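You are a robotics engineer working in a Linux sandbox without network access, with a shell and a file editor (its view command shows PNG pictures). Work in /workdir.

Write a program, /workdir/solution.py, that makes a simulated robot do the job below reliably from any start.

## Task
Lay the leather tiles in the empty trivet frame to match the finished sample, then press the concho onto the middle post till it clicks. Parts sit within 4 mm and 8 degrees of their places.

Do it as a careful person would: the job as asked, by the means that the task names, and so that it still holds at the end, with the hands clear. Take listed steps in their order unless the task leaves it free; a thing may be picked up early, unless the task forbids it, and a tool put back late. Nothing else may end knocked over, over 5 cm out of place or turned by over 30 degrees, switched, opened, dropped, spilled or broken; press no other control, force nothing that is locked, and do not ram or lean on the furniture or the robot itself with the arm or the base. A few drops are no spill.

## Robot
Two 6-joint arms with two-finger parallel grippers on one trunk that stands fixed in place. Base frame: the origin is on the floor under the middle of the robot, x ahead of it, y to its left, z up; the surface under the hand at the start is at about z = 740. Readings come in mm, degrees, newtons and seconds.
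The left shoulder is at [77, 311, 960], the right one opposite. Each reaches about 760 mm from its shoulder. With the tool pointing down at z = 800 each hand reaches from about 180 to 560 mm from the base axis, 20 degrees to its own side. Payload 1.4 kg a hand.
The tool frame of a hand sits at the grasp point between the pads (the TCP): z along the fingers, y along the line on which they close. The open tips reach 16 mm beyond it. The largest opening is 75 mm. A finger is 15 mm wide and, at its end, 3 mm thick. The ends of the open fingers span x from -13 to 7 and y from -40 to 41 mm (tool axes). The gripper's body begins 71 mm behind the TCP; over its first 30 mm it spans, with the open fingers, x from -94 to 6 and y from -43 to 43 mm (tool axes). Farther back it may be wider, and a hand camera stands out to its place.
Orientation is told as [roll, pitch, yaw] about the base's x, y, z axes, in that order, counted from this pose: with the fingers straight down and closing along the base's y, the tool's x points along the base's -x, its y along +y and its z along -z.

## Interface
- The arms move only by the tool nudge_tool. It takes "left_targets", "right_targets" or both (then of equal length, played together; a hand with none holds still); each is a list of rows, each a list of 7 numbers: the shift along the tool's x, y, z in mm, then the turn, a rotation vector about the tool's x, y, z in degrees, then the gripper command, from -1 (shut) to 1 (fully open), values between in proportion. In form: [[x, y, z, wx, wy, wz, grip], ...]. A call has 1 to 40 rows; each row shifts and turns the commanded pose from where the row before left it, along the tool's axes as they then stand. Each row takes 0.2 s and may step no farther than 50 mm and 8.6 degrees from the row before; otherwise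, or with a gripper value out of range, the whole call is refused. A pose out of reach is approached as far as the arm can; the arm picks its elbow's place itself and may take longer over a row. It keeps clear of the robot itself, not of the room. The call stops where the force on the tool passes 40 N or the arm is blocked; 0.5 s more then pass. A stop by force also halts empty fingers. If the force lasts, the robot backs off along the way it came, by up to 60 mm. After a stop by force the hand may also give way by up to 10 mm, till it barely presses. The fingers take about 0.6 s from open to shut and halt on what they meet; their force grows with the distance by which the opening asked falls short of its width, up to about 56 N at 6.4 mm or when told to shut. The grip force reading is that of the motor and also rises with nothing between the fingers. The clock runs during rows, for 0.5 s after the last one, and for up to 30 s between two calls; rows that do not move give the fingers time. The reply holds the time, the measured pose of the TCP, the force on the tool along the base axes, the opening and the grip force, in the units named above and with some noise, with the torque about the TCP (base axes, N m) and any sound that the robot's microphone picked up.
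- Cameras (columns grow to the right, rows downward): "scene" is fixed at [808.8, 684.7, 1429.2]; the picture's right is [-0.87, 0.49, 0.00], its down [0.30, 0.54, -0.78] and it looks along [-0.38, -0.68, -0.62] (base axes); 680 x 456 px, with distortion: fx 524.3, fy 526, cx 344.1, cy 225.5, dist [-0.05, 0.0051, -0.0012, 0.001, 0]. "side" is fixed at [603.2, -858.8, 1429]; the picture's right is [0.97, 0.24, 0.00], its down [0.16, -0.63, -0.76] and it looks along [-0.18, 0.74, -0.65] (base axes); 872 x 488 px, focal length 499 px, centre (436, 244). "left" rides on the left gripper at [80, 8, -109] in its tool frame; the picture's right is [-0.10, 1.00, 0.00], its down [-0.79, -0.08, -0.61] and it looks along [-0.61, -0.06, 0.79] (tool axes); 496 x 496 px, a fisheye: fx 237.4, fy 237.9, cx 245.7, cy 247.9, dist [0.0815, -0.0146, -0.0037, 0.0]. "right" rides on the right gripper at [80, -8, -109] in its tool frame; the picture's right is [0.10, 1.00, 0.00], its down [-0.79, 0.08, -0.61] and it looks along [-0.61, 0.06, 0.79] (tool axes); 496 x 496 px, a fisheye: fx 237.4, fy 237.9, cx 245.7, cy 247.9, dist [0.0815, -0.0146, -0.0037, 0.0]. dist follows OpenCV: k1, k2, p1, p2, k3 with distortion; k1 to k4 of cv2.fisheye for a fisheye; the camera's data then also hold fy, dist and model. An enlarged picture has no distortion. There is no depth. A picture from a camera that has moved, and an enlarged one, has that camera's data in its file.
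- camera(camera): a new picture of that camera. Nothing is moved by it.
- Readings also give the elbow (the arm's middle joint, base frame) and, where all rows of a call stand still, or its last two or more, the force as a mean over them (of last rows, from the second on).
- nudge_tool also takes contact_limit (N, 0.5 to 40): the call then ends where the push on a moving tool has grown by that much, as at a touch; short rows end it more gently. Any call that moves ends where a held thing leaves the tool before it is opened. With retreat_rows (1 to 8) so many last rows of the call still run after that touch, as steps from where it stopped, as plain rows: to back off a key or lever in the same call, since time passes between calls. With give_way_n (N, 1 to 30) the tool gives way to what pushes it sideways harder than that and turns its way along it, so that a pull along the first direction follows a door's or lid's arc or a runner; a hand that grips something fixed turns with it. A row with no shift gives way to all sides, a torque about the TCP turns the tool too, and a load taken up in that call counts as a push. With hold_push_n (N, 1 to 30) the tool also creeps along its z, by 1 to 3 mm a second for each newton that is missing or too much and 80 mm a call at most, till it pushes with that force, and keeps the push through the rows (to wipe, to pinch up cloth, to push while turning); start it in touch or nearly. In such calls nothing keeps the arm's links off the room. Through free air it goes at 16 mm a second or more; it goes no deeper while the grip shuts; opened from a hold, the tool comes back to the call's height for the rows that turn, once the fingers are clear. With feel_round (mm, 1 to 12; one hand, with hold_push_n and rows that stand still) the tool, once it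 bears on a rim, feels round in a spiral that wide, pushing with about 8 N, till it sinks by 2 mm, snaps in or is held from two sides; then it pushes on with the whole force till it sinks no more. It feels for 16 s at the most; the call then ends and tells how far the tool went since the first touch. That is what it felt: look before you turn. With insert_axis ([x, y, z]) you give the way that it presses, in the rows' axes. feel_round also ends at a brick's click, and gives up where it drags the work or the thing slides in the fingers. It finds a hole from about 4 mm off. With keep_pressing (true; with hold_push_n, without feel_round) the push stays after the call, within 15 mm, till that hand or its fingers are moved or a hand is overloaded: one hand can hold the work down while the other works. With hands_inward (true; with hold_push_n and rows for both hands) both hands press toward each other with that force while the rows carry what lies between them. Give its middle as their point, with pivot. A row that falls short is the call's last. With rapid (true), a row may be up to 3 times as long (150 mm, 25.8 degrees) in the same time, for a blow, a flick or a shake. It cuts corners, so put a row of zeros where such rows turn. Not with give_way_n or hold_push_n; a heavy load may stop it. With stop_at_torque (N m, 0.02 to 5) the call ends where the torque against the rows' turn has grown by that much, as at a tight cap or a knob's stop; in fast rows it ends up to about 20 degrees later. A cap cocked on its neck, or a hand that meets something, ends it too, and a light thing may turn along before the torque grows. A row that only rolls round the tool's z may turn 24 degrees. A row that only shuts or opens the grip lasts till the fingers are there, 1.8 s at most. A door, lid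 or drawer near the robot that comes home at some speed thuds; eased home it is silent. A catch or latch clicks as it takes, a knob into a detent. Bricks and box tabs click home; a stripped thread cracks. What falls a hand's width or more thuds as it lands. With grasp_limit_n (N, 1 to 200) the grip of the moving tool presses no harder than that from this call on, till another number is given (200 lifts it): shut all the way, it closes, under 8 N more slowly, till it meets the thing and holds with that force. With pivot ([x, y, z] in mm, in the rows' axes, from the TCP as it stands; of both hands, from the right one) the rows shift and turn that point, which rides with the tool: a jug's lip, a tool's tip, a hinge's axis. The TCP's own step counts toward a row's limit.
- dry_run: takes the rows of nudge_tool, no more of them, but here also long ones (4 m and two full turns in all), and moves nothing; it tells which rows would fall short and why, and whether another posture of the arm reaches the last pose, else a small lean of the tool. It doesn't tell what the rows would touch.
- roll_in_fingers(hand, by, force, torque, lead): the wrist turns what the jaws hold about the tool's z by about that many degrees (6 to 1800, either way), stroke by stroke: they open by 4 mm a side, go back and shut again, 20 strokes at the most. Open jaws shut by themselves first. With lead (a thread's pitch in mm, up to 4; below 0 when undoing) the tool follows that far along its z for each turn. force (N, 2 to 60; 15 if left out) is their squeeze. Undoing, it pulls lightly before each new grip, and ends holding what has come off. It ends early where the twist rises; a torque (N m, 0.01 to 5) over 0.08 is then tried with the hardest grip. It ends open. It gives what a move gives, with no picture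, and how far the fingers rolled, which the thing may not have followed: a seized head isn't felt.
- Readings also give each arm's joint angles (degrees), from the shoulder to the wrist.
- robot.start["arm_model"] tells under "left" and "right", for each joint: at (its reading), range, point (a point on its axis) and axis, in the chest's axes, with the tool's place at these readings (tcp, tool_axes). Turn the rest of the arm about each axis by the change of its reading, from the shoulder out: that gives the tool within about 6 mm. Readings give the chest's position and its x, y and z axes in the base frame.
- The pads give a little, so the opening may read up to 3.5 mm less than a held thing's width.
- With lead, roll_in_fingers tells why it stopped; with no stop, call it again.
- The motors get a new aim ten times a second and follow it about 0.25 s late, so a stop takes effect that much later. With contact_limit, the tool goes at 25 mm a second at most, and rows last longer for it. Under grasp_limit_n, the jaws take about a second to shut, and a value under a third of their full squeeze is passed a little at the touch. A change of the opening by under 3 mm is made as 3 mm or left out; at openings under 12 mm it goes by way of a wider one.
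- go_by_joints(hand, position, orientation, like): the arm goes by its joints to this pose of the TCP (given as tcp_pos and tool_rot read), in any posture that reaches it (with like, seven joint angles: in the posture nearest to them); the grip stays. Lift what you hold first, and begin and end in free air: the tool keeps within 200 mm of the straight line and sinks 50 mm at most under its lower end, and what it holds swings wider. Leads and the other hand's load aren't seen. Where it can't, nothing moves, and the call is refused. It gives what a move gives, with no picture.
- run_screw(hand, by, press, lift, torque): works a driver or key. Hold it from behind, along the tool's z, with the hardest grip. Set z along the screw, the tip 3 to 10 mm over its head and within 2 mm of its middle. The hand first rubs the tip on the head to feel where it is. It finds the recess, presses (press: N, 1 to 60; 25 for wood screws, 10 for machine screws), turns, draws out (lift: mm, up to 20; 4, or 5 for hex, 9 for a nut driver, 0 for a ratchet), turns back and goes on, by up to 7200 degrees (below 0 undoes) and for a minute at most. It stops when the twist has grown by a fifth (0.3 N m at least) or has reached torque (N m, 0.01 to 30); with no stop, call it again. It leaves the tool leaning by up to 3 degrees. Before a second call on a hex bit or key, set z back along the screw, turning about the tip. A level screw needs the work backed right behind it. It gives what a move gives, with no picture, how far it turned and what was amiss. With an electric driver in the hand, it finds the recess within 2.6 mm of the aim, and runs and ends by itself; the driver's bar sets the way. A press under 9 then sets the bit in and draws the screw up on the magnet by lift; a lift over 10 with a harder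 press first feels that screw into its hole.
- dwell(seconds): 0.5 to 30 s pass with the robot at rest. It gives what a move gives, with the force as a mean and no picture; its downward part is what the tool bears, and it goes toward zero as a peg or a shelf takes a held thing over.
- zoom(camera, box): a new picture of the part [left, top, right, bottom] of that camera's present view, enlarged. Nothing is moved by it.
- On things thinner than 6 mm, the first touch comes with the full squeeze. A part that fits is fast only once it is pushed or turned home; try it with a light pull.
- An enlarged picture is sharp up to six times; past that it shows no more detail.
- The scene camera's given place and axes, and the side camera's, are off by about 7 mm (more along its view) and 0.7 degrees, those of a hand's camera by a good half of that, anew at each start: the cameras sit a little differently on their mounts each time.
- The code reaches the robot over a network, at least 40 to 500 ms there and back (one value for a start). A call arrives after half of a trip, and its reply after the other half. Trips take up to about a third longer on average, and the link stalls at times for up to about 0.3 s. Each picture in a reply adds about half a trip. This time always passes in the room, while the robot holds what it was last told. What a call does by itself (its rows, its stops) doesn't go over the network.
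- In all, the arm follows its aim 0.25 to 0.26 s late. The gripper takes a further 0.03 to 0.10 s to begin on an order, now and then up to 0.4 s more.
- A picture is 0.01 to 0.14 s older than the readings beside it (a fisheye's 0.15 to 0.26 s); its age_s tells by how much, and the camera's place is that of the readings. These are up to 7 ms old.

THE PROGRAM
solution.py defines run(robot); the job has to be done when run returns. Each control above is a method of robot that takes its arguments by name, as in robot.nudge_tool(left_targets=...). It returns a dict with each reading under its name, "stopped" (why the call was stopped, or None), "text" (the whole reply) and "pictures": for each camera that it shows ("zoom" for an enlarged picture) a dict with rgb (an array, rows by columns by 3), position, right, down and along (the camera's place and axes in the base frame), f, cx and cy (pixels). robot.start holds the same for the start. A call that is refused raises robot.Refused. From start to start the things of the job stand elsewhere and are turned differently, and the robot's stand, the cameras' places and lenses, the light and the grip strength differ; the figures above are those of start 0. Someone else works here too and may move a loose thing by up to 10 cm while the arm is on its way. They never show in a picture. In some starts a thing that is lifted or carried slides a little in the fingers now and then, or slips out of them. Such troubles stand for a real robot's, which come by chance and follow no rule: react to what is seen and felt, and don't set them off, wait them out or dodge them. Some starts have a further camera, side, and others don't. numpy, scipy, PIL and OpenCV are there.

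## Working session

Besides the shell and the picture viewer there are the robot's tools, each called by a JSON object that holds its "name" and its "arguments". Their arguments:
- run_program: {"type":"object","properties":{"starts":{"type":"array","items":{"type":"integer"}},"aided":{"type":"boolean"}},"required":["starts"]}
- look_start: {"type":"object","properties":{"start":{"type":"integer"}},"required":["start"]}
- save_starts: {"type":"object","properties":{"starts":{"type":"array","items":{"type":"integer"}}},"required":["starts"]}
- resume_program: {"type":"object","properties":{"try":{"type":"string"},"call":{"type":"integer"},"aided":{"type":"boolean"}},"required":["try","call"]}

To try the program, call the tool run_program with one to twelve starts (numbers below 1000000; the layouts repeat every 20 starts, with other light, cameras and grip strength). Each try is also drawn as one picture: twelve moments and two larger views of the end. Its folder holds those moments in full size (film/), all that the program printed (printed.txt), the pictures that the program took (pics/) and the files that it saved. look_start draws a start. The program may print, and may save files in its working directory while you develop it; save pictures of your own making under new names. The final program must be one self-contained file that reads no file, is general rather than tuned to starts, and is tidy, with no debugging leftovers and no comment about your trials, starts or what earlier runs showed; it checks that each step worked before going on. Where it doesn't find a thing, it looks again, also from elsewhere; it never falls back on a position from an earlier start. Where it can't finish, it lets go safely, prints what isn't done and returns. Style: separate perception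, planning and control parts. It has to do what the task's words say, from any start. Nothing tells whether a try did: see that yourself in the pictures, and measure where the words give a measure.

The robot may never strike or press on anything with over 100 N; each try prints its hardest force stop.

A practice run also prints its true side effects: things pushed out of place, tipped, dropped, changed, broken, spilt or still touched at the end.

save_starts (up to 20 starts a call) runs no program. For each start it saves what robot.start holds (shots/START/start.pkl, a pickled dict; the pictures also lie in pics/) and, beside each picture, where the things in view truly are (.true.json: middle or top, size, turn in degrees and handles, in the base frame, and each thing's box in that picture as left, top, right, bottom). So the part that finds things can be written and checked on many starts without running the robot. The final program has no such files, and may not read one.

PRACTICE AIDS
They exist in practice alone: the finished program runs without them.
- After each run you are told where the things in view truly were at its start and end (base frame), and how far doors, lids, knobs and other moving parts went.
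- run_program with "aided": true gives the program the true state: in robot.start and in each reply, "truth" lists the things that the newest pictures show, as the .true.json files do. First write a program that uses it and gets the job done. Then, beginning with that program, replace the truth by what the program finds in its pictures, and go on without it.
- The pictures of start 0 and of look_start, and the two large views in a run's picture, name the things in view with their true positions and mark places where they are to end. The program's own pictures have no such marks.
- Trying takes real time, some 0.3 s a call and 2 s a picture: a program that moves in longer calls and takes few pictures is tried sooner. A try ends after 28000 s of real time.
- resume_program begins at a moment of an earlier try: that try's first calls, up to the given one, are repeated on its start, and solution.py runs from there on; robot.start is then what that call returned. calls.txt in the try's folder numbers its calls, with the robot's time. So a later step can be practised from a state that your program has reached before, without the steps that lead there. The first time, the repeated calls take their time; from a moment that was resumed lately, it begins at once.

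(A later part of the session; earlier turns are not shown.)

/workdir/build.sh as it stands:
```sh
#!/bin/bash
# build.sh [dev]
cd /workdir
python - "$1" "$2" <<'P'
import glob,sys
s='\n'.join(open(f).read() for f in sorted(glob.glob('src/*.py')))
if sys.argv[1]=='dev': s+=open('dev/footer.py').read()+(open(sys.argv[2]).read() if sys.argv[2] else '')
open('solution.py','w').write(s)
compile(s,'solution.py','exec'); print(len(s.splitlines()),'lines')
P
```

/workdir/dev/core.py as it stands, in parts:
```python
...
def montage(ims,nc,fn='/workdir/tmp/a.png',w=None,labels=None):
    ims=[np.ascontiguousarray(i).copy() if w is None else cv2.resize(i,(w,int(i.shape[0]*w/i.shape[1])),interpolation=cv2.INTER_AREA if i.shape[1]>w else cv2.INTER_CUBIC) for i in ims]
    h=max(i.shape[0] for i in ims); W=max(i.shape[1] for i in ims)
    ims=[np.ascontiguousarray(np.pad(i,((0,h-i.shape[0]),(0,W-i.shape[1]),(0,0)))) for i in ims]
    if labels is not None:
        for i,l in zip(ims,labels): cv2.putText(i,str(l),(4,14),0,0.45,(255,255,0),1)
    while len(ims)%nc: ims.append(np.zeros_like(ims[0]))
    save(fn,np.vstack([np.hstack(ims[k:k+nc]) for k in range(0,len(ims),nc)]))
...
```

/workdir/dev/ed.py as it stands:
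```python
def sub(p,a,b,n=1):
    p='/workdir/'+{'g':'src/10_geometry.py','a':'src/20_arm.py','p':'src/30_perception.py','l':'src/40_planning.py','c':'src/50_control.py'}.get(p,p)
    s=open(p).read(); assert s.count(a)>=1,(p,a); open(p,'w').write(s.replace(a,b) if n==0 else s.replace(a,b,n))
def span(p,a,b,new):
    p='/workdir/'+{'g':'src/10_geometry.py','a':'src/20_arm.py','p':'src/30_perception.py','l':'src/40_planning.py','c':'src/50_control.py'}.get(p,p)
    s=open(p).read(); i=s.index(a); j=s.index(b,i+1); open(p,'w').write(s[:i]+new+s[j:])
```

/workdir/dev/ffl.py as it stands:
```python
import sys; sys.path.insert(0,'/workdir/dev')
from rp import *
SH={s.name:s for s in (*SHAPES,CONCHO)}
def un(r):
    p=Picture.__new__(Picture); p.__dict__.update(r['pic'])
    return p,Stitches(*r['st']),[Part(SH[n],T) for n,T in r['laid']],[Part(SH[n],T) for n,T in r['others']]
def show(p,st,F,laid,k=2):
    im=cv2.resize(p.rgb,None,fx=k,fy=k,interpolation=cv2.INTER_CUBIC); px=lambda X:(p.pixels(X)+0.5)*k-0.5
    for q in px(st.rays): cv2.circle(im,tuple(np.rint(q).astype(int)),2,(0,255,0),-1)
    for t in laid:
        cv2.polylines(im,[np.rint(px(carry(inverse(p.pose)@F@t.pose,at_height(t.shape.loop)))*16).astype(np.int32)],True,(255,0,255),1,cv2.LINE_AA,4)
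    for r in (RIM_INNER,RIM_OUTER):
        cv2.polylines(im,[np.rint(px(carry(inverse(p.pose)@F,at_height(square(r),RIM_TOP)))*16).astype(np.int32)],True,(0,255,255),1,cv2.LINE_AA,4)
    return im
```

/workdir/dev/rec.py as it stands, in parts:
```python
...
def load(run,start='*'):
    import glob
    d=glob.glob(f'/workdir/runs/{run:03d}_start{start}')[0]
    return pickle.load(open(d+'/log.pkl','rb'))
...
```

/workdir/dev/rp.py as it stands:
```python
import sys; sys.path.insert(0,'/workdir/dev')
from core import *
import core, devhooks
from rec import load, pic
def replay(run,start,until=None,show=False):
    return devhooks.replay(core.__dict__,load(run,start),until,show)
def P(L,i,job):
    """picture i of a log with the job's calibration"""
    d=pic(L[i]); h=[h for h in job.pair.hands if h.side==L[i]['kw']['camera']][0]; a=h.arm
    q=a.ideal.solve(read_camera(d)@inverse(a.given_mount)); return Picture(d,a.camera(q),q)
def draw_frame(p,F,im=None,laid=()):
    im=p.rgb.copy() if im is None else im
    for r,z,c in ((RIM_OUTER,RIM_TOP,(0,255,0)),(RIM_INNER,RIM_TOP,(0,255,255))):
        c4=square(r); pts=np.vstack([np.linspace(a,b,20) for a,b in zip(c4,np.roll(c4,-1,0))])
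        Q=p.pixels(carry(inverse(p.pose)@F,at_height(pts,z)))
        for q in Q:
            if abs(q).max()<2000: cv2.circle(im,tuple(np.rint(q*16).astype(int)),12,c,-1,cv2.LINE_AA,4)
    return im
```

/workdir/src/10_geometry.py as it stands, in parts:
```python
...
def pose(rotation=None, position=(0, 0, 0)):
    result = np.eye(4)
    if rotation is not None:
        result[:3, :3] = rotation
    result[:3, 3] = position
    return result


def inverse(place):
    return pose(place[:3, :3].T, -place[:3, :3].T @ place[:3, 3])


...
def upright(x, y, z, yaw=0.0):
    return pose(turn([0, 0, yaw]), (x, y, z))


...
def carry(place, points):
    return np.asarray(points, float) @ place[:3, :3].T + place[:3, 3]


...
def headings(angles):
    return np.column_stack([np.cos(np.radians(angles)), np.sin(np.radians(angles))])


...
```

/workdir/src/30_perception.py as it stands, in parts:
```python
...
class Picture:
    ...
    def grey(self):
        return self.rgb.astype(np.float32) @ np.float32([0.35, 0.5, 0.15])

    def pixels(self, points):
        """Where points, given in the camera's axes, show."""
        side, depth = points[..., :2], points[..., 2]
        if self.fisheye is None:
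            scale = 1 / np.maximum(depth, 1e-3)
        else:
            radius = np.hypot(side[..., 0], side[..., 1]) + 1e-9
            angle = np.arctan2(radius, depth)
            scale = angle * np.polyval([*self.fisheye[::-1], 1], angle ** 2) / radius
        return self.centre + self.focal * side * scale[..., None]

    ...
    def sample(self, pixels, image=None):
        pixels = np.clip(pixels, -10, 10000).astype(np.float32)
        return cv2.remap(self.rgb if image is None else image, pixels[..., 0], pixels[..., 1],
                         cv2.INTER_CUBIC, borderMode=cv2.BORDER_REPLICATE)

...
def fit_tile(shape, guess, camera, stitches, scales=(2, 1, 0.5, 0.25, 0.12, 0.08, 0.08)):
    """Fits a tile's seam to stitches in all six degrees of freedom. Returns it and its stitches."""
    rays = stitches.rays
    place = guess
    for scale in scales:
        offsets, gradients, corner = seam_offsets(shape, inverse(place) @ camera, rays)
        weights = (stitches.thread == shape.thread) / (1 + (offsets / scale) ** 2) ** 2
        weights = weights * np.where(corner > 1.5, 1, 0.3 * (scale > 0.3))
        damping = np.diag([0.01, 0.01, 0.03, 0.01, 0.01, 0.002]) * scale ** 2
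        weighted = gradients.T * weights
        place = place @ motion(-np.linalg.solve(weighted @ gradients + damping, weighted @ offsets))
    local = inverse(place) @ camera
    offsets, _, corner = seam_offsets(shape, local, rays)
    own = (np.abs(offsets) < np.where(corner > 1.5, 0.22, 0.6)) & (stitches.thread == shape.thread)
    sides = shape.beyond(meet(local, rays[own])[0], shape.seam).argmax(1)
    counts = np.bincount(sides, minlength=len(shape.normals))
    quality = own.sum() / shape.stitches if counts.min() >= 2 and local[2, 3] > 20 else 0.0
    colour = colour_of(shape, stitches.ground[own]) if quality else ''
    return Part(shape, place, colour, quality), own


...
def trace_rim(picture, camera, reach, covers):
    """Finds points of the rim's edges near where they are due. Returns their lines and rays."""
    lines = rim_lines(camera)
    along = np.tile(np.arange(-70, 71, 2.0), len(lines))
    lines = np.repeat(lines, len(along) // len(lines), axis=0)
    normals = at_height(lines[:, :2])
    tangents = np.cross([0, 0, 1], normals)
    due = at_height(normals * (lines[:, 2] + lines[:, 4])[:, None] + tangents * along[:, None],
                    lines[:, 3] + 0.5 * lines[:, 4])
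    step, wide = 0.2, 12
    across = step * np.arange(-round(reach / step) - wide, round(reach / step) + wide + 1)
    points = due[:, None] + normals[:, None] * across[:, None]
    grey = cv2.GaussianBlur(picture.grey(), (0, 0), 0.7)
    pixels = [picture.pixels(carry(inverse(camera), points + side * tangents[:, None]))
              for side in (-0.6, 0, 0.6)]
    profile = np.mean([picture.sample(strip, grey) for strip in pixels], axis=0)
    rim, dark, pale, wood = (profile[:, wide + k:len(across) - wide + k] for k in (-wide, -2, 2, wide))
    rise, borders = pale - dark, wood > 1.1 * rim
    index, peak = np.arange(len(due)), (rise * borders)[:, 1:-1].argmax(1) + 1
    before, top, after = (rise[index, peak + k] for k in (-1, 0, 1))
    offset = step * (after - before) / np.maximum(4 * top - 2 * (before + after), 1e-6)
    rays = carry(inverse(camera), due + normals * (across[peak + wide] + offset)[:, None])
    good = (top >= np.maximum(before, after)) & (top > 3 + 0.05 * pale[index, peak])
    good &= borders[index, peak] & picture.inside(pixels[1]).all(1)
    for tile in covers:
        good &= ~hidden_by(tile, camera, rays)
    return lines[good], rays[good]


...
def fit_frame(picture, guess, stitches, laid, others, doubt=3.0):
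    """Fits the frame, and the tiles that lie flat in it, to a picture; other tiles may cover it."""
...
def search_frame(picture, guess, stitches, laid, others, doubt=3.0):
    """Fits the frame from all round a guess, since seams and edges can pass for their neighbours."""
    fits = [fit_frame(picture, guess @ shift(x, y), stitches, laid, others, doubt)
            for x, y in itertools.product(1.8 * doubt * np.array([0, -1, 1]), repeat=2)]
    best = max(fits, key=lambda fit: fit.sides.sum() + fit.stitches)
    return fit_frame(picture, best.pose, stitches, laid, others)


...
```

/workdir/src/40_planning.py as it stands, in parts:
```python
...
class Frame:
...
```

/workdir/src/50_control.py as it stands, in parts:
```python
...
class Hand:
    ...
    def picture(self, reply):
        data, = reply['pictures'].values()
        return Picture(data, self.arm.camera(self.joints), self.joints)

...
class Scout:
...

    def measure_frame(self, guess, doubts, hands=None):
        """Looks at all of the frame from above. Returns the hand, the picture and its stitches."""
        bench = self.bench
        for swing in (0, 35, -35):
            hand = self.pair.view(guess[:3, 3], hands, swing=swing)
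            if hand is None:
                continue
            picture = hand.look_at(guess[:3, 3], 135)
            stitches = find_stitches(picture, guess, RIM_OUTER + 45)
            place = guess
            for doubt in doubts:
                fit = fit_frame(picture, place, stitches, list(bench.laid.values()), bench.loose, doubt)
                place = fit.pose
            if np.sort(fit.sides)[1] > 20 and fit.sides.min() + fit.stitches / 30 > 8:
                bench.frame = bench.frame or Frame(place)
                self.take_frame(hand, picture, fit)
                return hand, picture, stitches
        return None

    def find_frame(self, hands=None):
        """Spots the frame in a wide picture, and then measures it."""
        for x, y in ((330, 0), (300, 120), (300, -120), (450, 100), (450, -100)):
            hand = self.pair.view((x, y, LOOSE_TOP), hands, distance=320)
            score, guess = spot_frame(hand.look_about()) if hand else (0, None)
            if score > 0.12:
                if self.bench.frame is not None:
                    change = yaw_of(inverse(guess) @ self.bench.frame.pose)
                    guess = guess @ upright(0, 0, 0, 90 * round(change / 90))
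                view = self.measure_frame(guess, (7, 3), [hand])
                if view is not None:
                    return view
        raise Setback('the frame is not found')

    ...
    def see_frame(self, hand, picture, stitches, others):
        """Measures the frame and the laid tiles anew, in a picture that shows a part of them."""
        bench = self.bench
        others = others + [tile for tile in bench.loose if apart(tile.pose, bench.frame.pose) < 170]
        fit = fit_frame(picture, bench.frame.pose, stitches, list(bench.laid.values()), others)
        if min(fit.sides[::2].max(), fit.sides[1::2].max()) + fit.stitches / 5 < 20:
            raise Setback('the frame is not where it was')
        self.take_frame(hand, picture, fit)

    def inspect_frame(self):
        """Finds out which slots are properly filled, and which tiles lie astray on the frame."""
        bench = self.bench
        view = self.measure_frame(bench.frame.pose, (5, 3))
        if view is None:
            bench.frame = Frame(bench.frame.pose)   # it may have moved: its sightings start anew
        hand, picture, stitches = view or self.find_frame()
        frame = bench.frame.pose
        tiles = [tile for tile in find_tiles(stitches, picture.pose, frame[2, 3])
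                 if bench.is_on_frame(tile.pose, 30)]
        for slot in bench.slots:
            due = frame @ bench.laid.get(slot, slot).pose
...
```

```bash
cd /workdir && python - <<'E'
import sys; sys.path.insert(0,'dev')
from ed import *
span('p',"    step, wide = 0.2, 12","    index, peak = np.arange",'''    step, wide = 0.2, 12
    across = step * np.arange(-round(reach / step) - wide, round(reach / step) + wide + 1)
    points = due[:, None] + normals[:, None] * across[:, None]
    pixels = [picture.pixels(carry(inverse(camera), points + side * tangents[:, None]))
              for side in (-0.6, 0, 0.6)]
    profile = np.mean([picture.sample(strip, picture.tones) for strip in pixels], axis=0)
    rim, dark, pale, wood = (profile[:, wide + k:len(across) - wide + k] for k in (-wide, -2, 2, wide))
    rise, borders = (pale - dark)[..., 0], (wood - rim)[..., 1] > 0.04
''')
sub('p',"0.05 * pale[index, peak])","0.05 * pale[index, peak, 0])")
sub('p','''    def pixels(self, points):
        """Where points''','''    @functools.cached_property
    def tones(self):
        """Each pixel's brightness and its yellowness, which tells pale wood from the rim in any light."""
        colours = cv2.GaussianBlur(self.rgb.astype(np.float32), (0, 0), 1.3)
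        return np.dstack([cv2.GaussianBlur(self.grey(), (0, 0), 0.7),
                          np.log(colours + 8) @ np.float32([-0.5, 1, -0.5])])

    def pixels(self, points):
        """Where points''')
E
cat > tmp/u5.py <<'E'
import sys; sys.path.insert(0,'/workdir/dev')
from ffl import *
ims=[]
for s,i in ((101,92),(110,95),(114,84),(116,92),(118,84),(112,504),(114,187),(119,200)):
    r=[r for r in pickle.load(open(f'tmp/ff_22_{s}.pkl','rb')) if r['i']==i][0]; p,st,laid,oth=un(r)
    y=p.tones[...,1]; ims.append(cv2.applyColorMap(np.clip((y-np.median(y))*700+170,0,255).astype(np.uint8),cv2.COLORMAP_VIRIDIS)[...,::-1])
    f=search_frame(p,r['pose'],st,laid,oth,5); print(s,i,r['sides'],f.sides,f.stitches,(f.pose-r['pose'])[:3,3])
montage(ims,4,w=400)
E
python tmp/u5.py
```

```text
101 92 [ 71  67  71 139] [ 75  67  70 126] 0 [12.27 -0.09  0.39]
110 95 [139  71  68  64] [119 109  69 107] 0 [ -0.17 -12.33   0.28]
114 84 [139  71  65  71] [106  71  68 128] 0 [-0.03 12.32  0.26]
116 92 [ 71  65  71 134] [ 74  70  70 102] 0 [12.27  0.25  0.47]
118 84 [142 142  71  71] [74 71 71 71] 0 [-0.    0.    0.05]
112 504 [ 0  0  0 59] [ 6  0 47 38] 351 [-6.48 -0.09 -0.02]
114 187 [60 71 65 84] [29 71 65 39] 62 [ 0.01 -0.01 -0.01]
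119 200 [63 71 69 89] [29 71 69 49] 64 [ 0.01  0.   -0.01]
```

View /workdir/tmp/a.png

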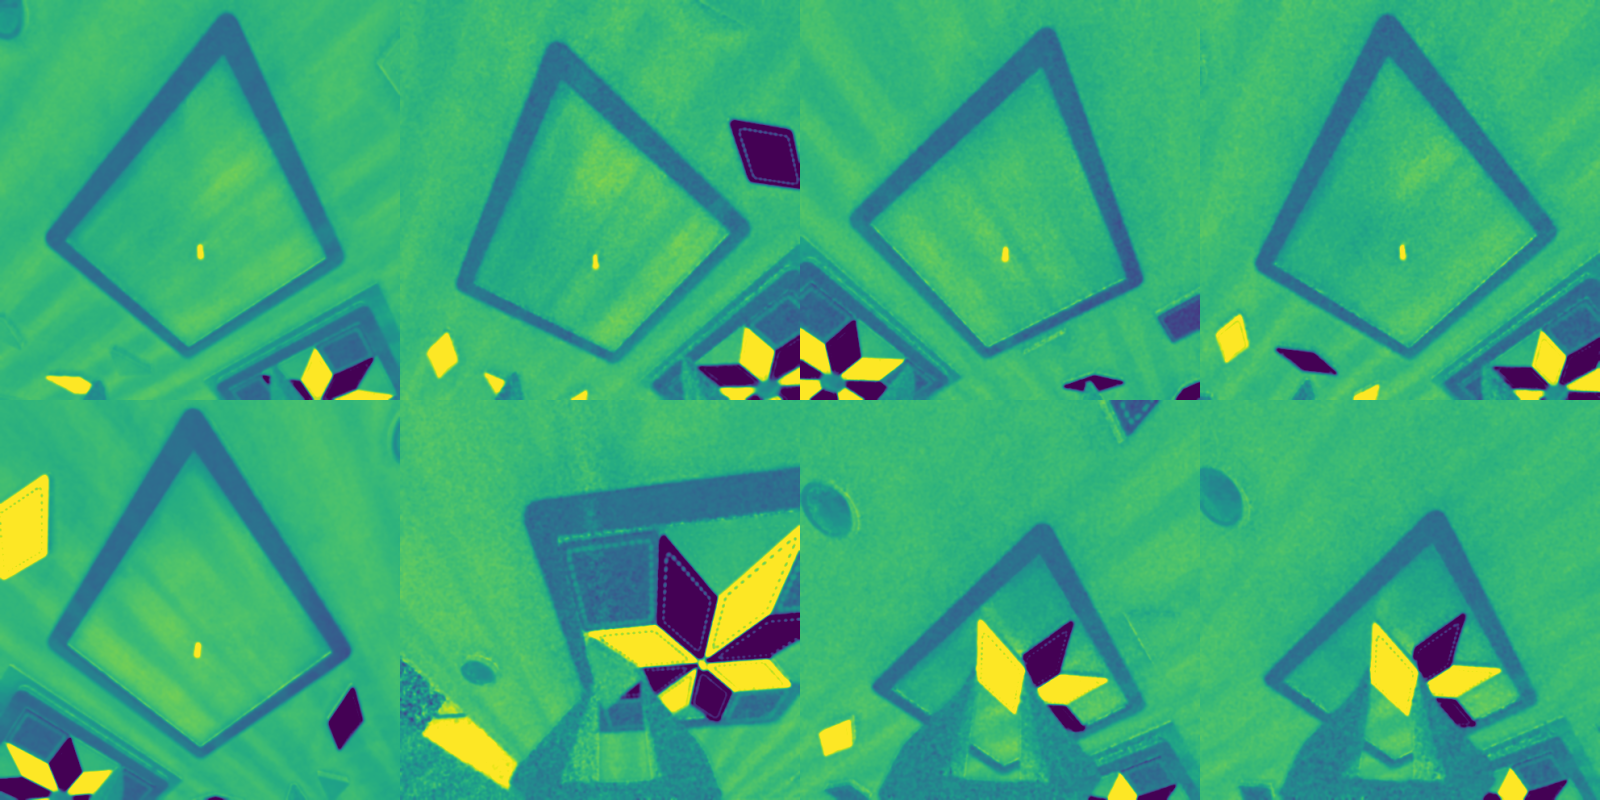

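```bash
cd /workdir && cat > tmp/u4.py <<'E'
import sys; sys.path.insert(0,'/workdir/dev')
from ffl import *
R=[r for s in sys.argv[1:] for r in pickle.load(open(f'tmp/ff_22_{s}.pkl','rb')) if not (s=='101' and r['laid'])]
rng=np.random.default_rng(0); out=[]
for r in R:
    p,st,laid,oth=un(r); ref=search_frame(p,r['pose'],st,laid,oth,5); d0=np.linalg.norm((ref.pose-r['pose'])[:3,3])
    if d0>0.7: print('   changed',r['s'],r['i'],r['who'],len(laid),(ref.pose-r['pose'])[:3,3],r['sides'],r['n'],ref.sides,ref.stitches)
    m=r['who']=='measure_frame'
    a=rng.uniform(0,360); d=rng.uniform(5,18) if m else rng.uniform(3,10); g=ref.pose@upright(*(d*headings([a])[0]),rng.normal()*(1.5 if m else 1),rng.normal()*(3 if m else 0.6))
    n=search_frame(p,g,st,laid,oth,6 if m else 3)
    e=np.linalg.norm((n.pose-ref.pose)[:3,3]); out.append((d0,e))
    ok=lambda fit:(np.sort(fit.sides)[1] > 20 and fit.sides.min() + fit.stitches / 30 > 8) if m else min(fit.sides[::2].max(), fit.sides[1::2].max()) + fit.stitches / 5 >= 20
    if e>0.7 or not ok(ref): print(r['s'],r['i'],r['who'],len(laid),'d %.1f e %.1f'%(d,e),ref.sides,ref.stitches,ok(ref),'|',n.sides,n.stitches,ok(n),(n.pose-ref.pose)[:3,3])
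out=np.array(out); print(len(out),(out>1.5).sum(0),'median',np.median(out,0))
E
export OMP_NUM_THREADS=1; (python tmp/u4.py 101 110 111 112 114 > tmp/o1.txt & python tmp/u4.py 115 116 117 118 119 > tmp/o2.txt; wait); cat tmp/o1.txt tmp/o2.txt | cut -c1-200
```

```text
   changed 101 92 measure_frame 0 [12.27 -0.09  0.39] [ 71  67  71 139] 0 [ 75  67  70 126] 0
   changed 101 117 see_frame 0 [13.13 -0.24 -0.18] [ 55 105   0  60] 0 [57 53 83 71] 0
   changed 110 95 measure_frame 0 [ -0.17 -12.33   0.28] [139  71  68  64] 0 [119 109  69 107] 0
   changed 112 504 see_frame 14 [-6.48 -0.09 -0.02] [ 0  0  0 59] 133 [ 6  0 47 38] 351
   changed 112 508 see_frame 14 [-6.46 -0.16 -0.07] [ 0  0  0 60] 134 [ 4  0 48 40] 358
   changed 114 84 measure_frame 0 [-0.03 12.32  0.26] [139  71  65  71] 0 [106  71  68 128] 0
63 [6 0] median [0.02 0.  ]
   changed 116 92 measure_frame 0 [12.27  0.25  0.47] [ 71  65  71 134] 0 [ 74  70  70 102] 0
   changed 116 128 measure_frame 0 [12.77  0.07 -0.01] [ 71 139   0  80] 0 [ 94 129  56  81] 0
84 [2 0] median [0.02 0.  ]
```

```bash
cd /workdir && python - <<'E'
import sys; sys.path.insert(0,'dev')
from ed import *
sub('c',"def measure_frame(self, guess, doubts, hands=None):","def measure_frame(self, guess, hands=None):")
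span('c',"            place = guess\n            for doubt in doubts:","            if np.sort(fit.sides)","            fit = search_frame(picture, guess, stitches, list(bench.laid.values()), bench.loose, 6.0)\n")
sub('c',"bench.frame or Frame(place)","bench.frame or Frame(fit.pose)")
sub('c',"self.measure_frame(guess, (7, 3), [hand])","self.measure_frame(guess, [hand])")
sub('c',"self.measure_frame(bench.frame.pose, (5, 3))","self.measure_frame(bench.frame.pose)")
sub('c',"fit = fit_frame(picture, bench.frame.pose,","fit = search_frame(picture, bench.frame.pose,")
E
grep -n "fit_frame\|search_frame" src/*.py; ./build.sh dev
```

```text
src/30_perception.py:329:def fit_frame(picture, guess, stitches, laid, others, doubt=3.0):
src/30_perception.py:368:def search_frame(picture, guess, stitches, laid, others, doubt=3.0):
src/30_perception.py:370:    fits = [fit_frame(picture, guess @ shift(x, y), stitches, laid, others, doubt)
src/30_perception.py:373:    return fit_frame(picture, best.pose, stitches, laid, others)
src/50_control.py:280:            fit = search_frame(picture, guess, stitches, list(bench.laid.values()), bench.loose, 6.0)
src/50_control.py:311:        fit = search_frame(picture, bench.frame.pose, stitches, list(bench.laid.values()), others)
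1937 lines
```

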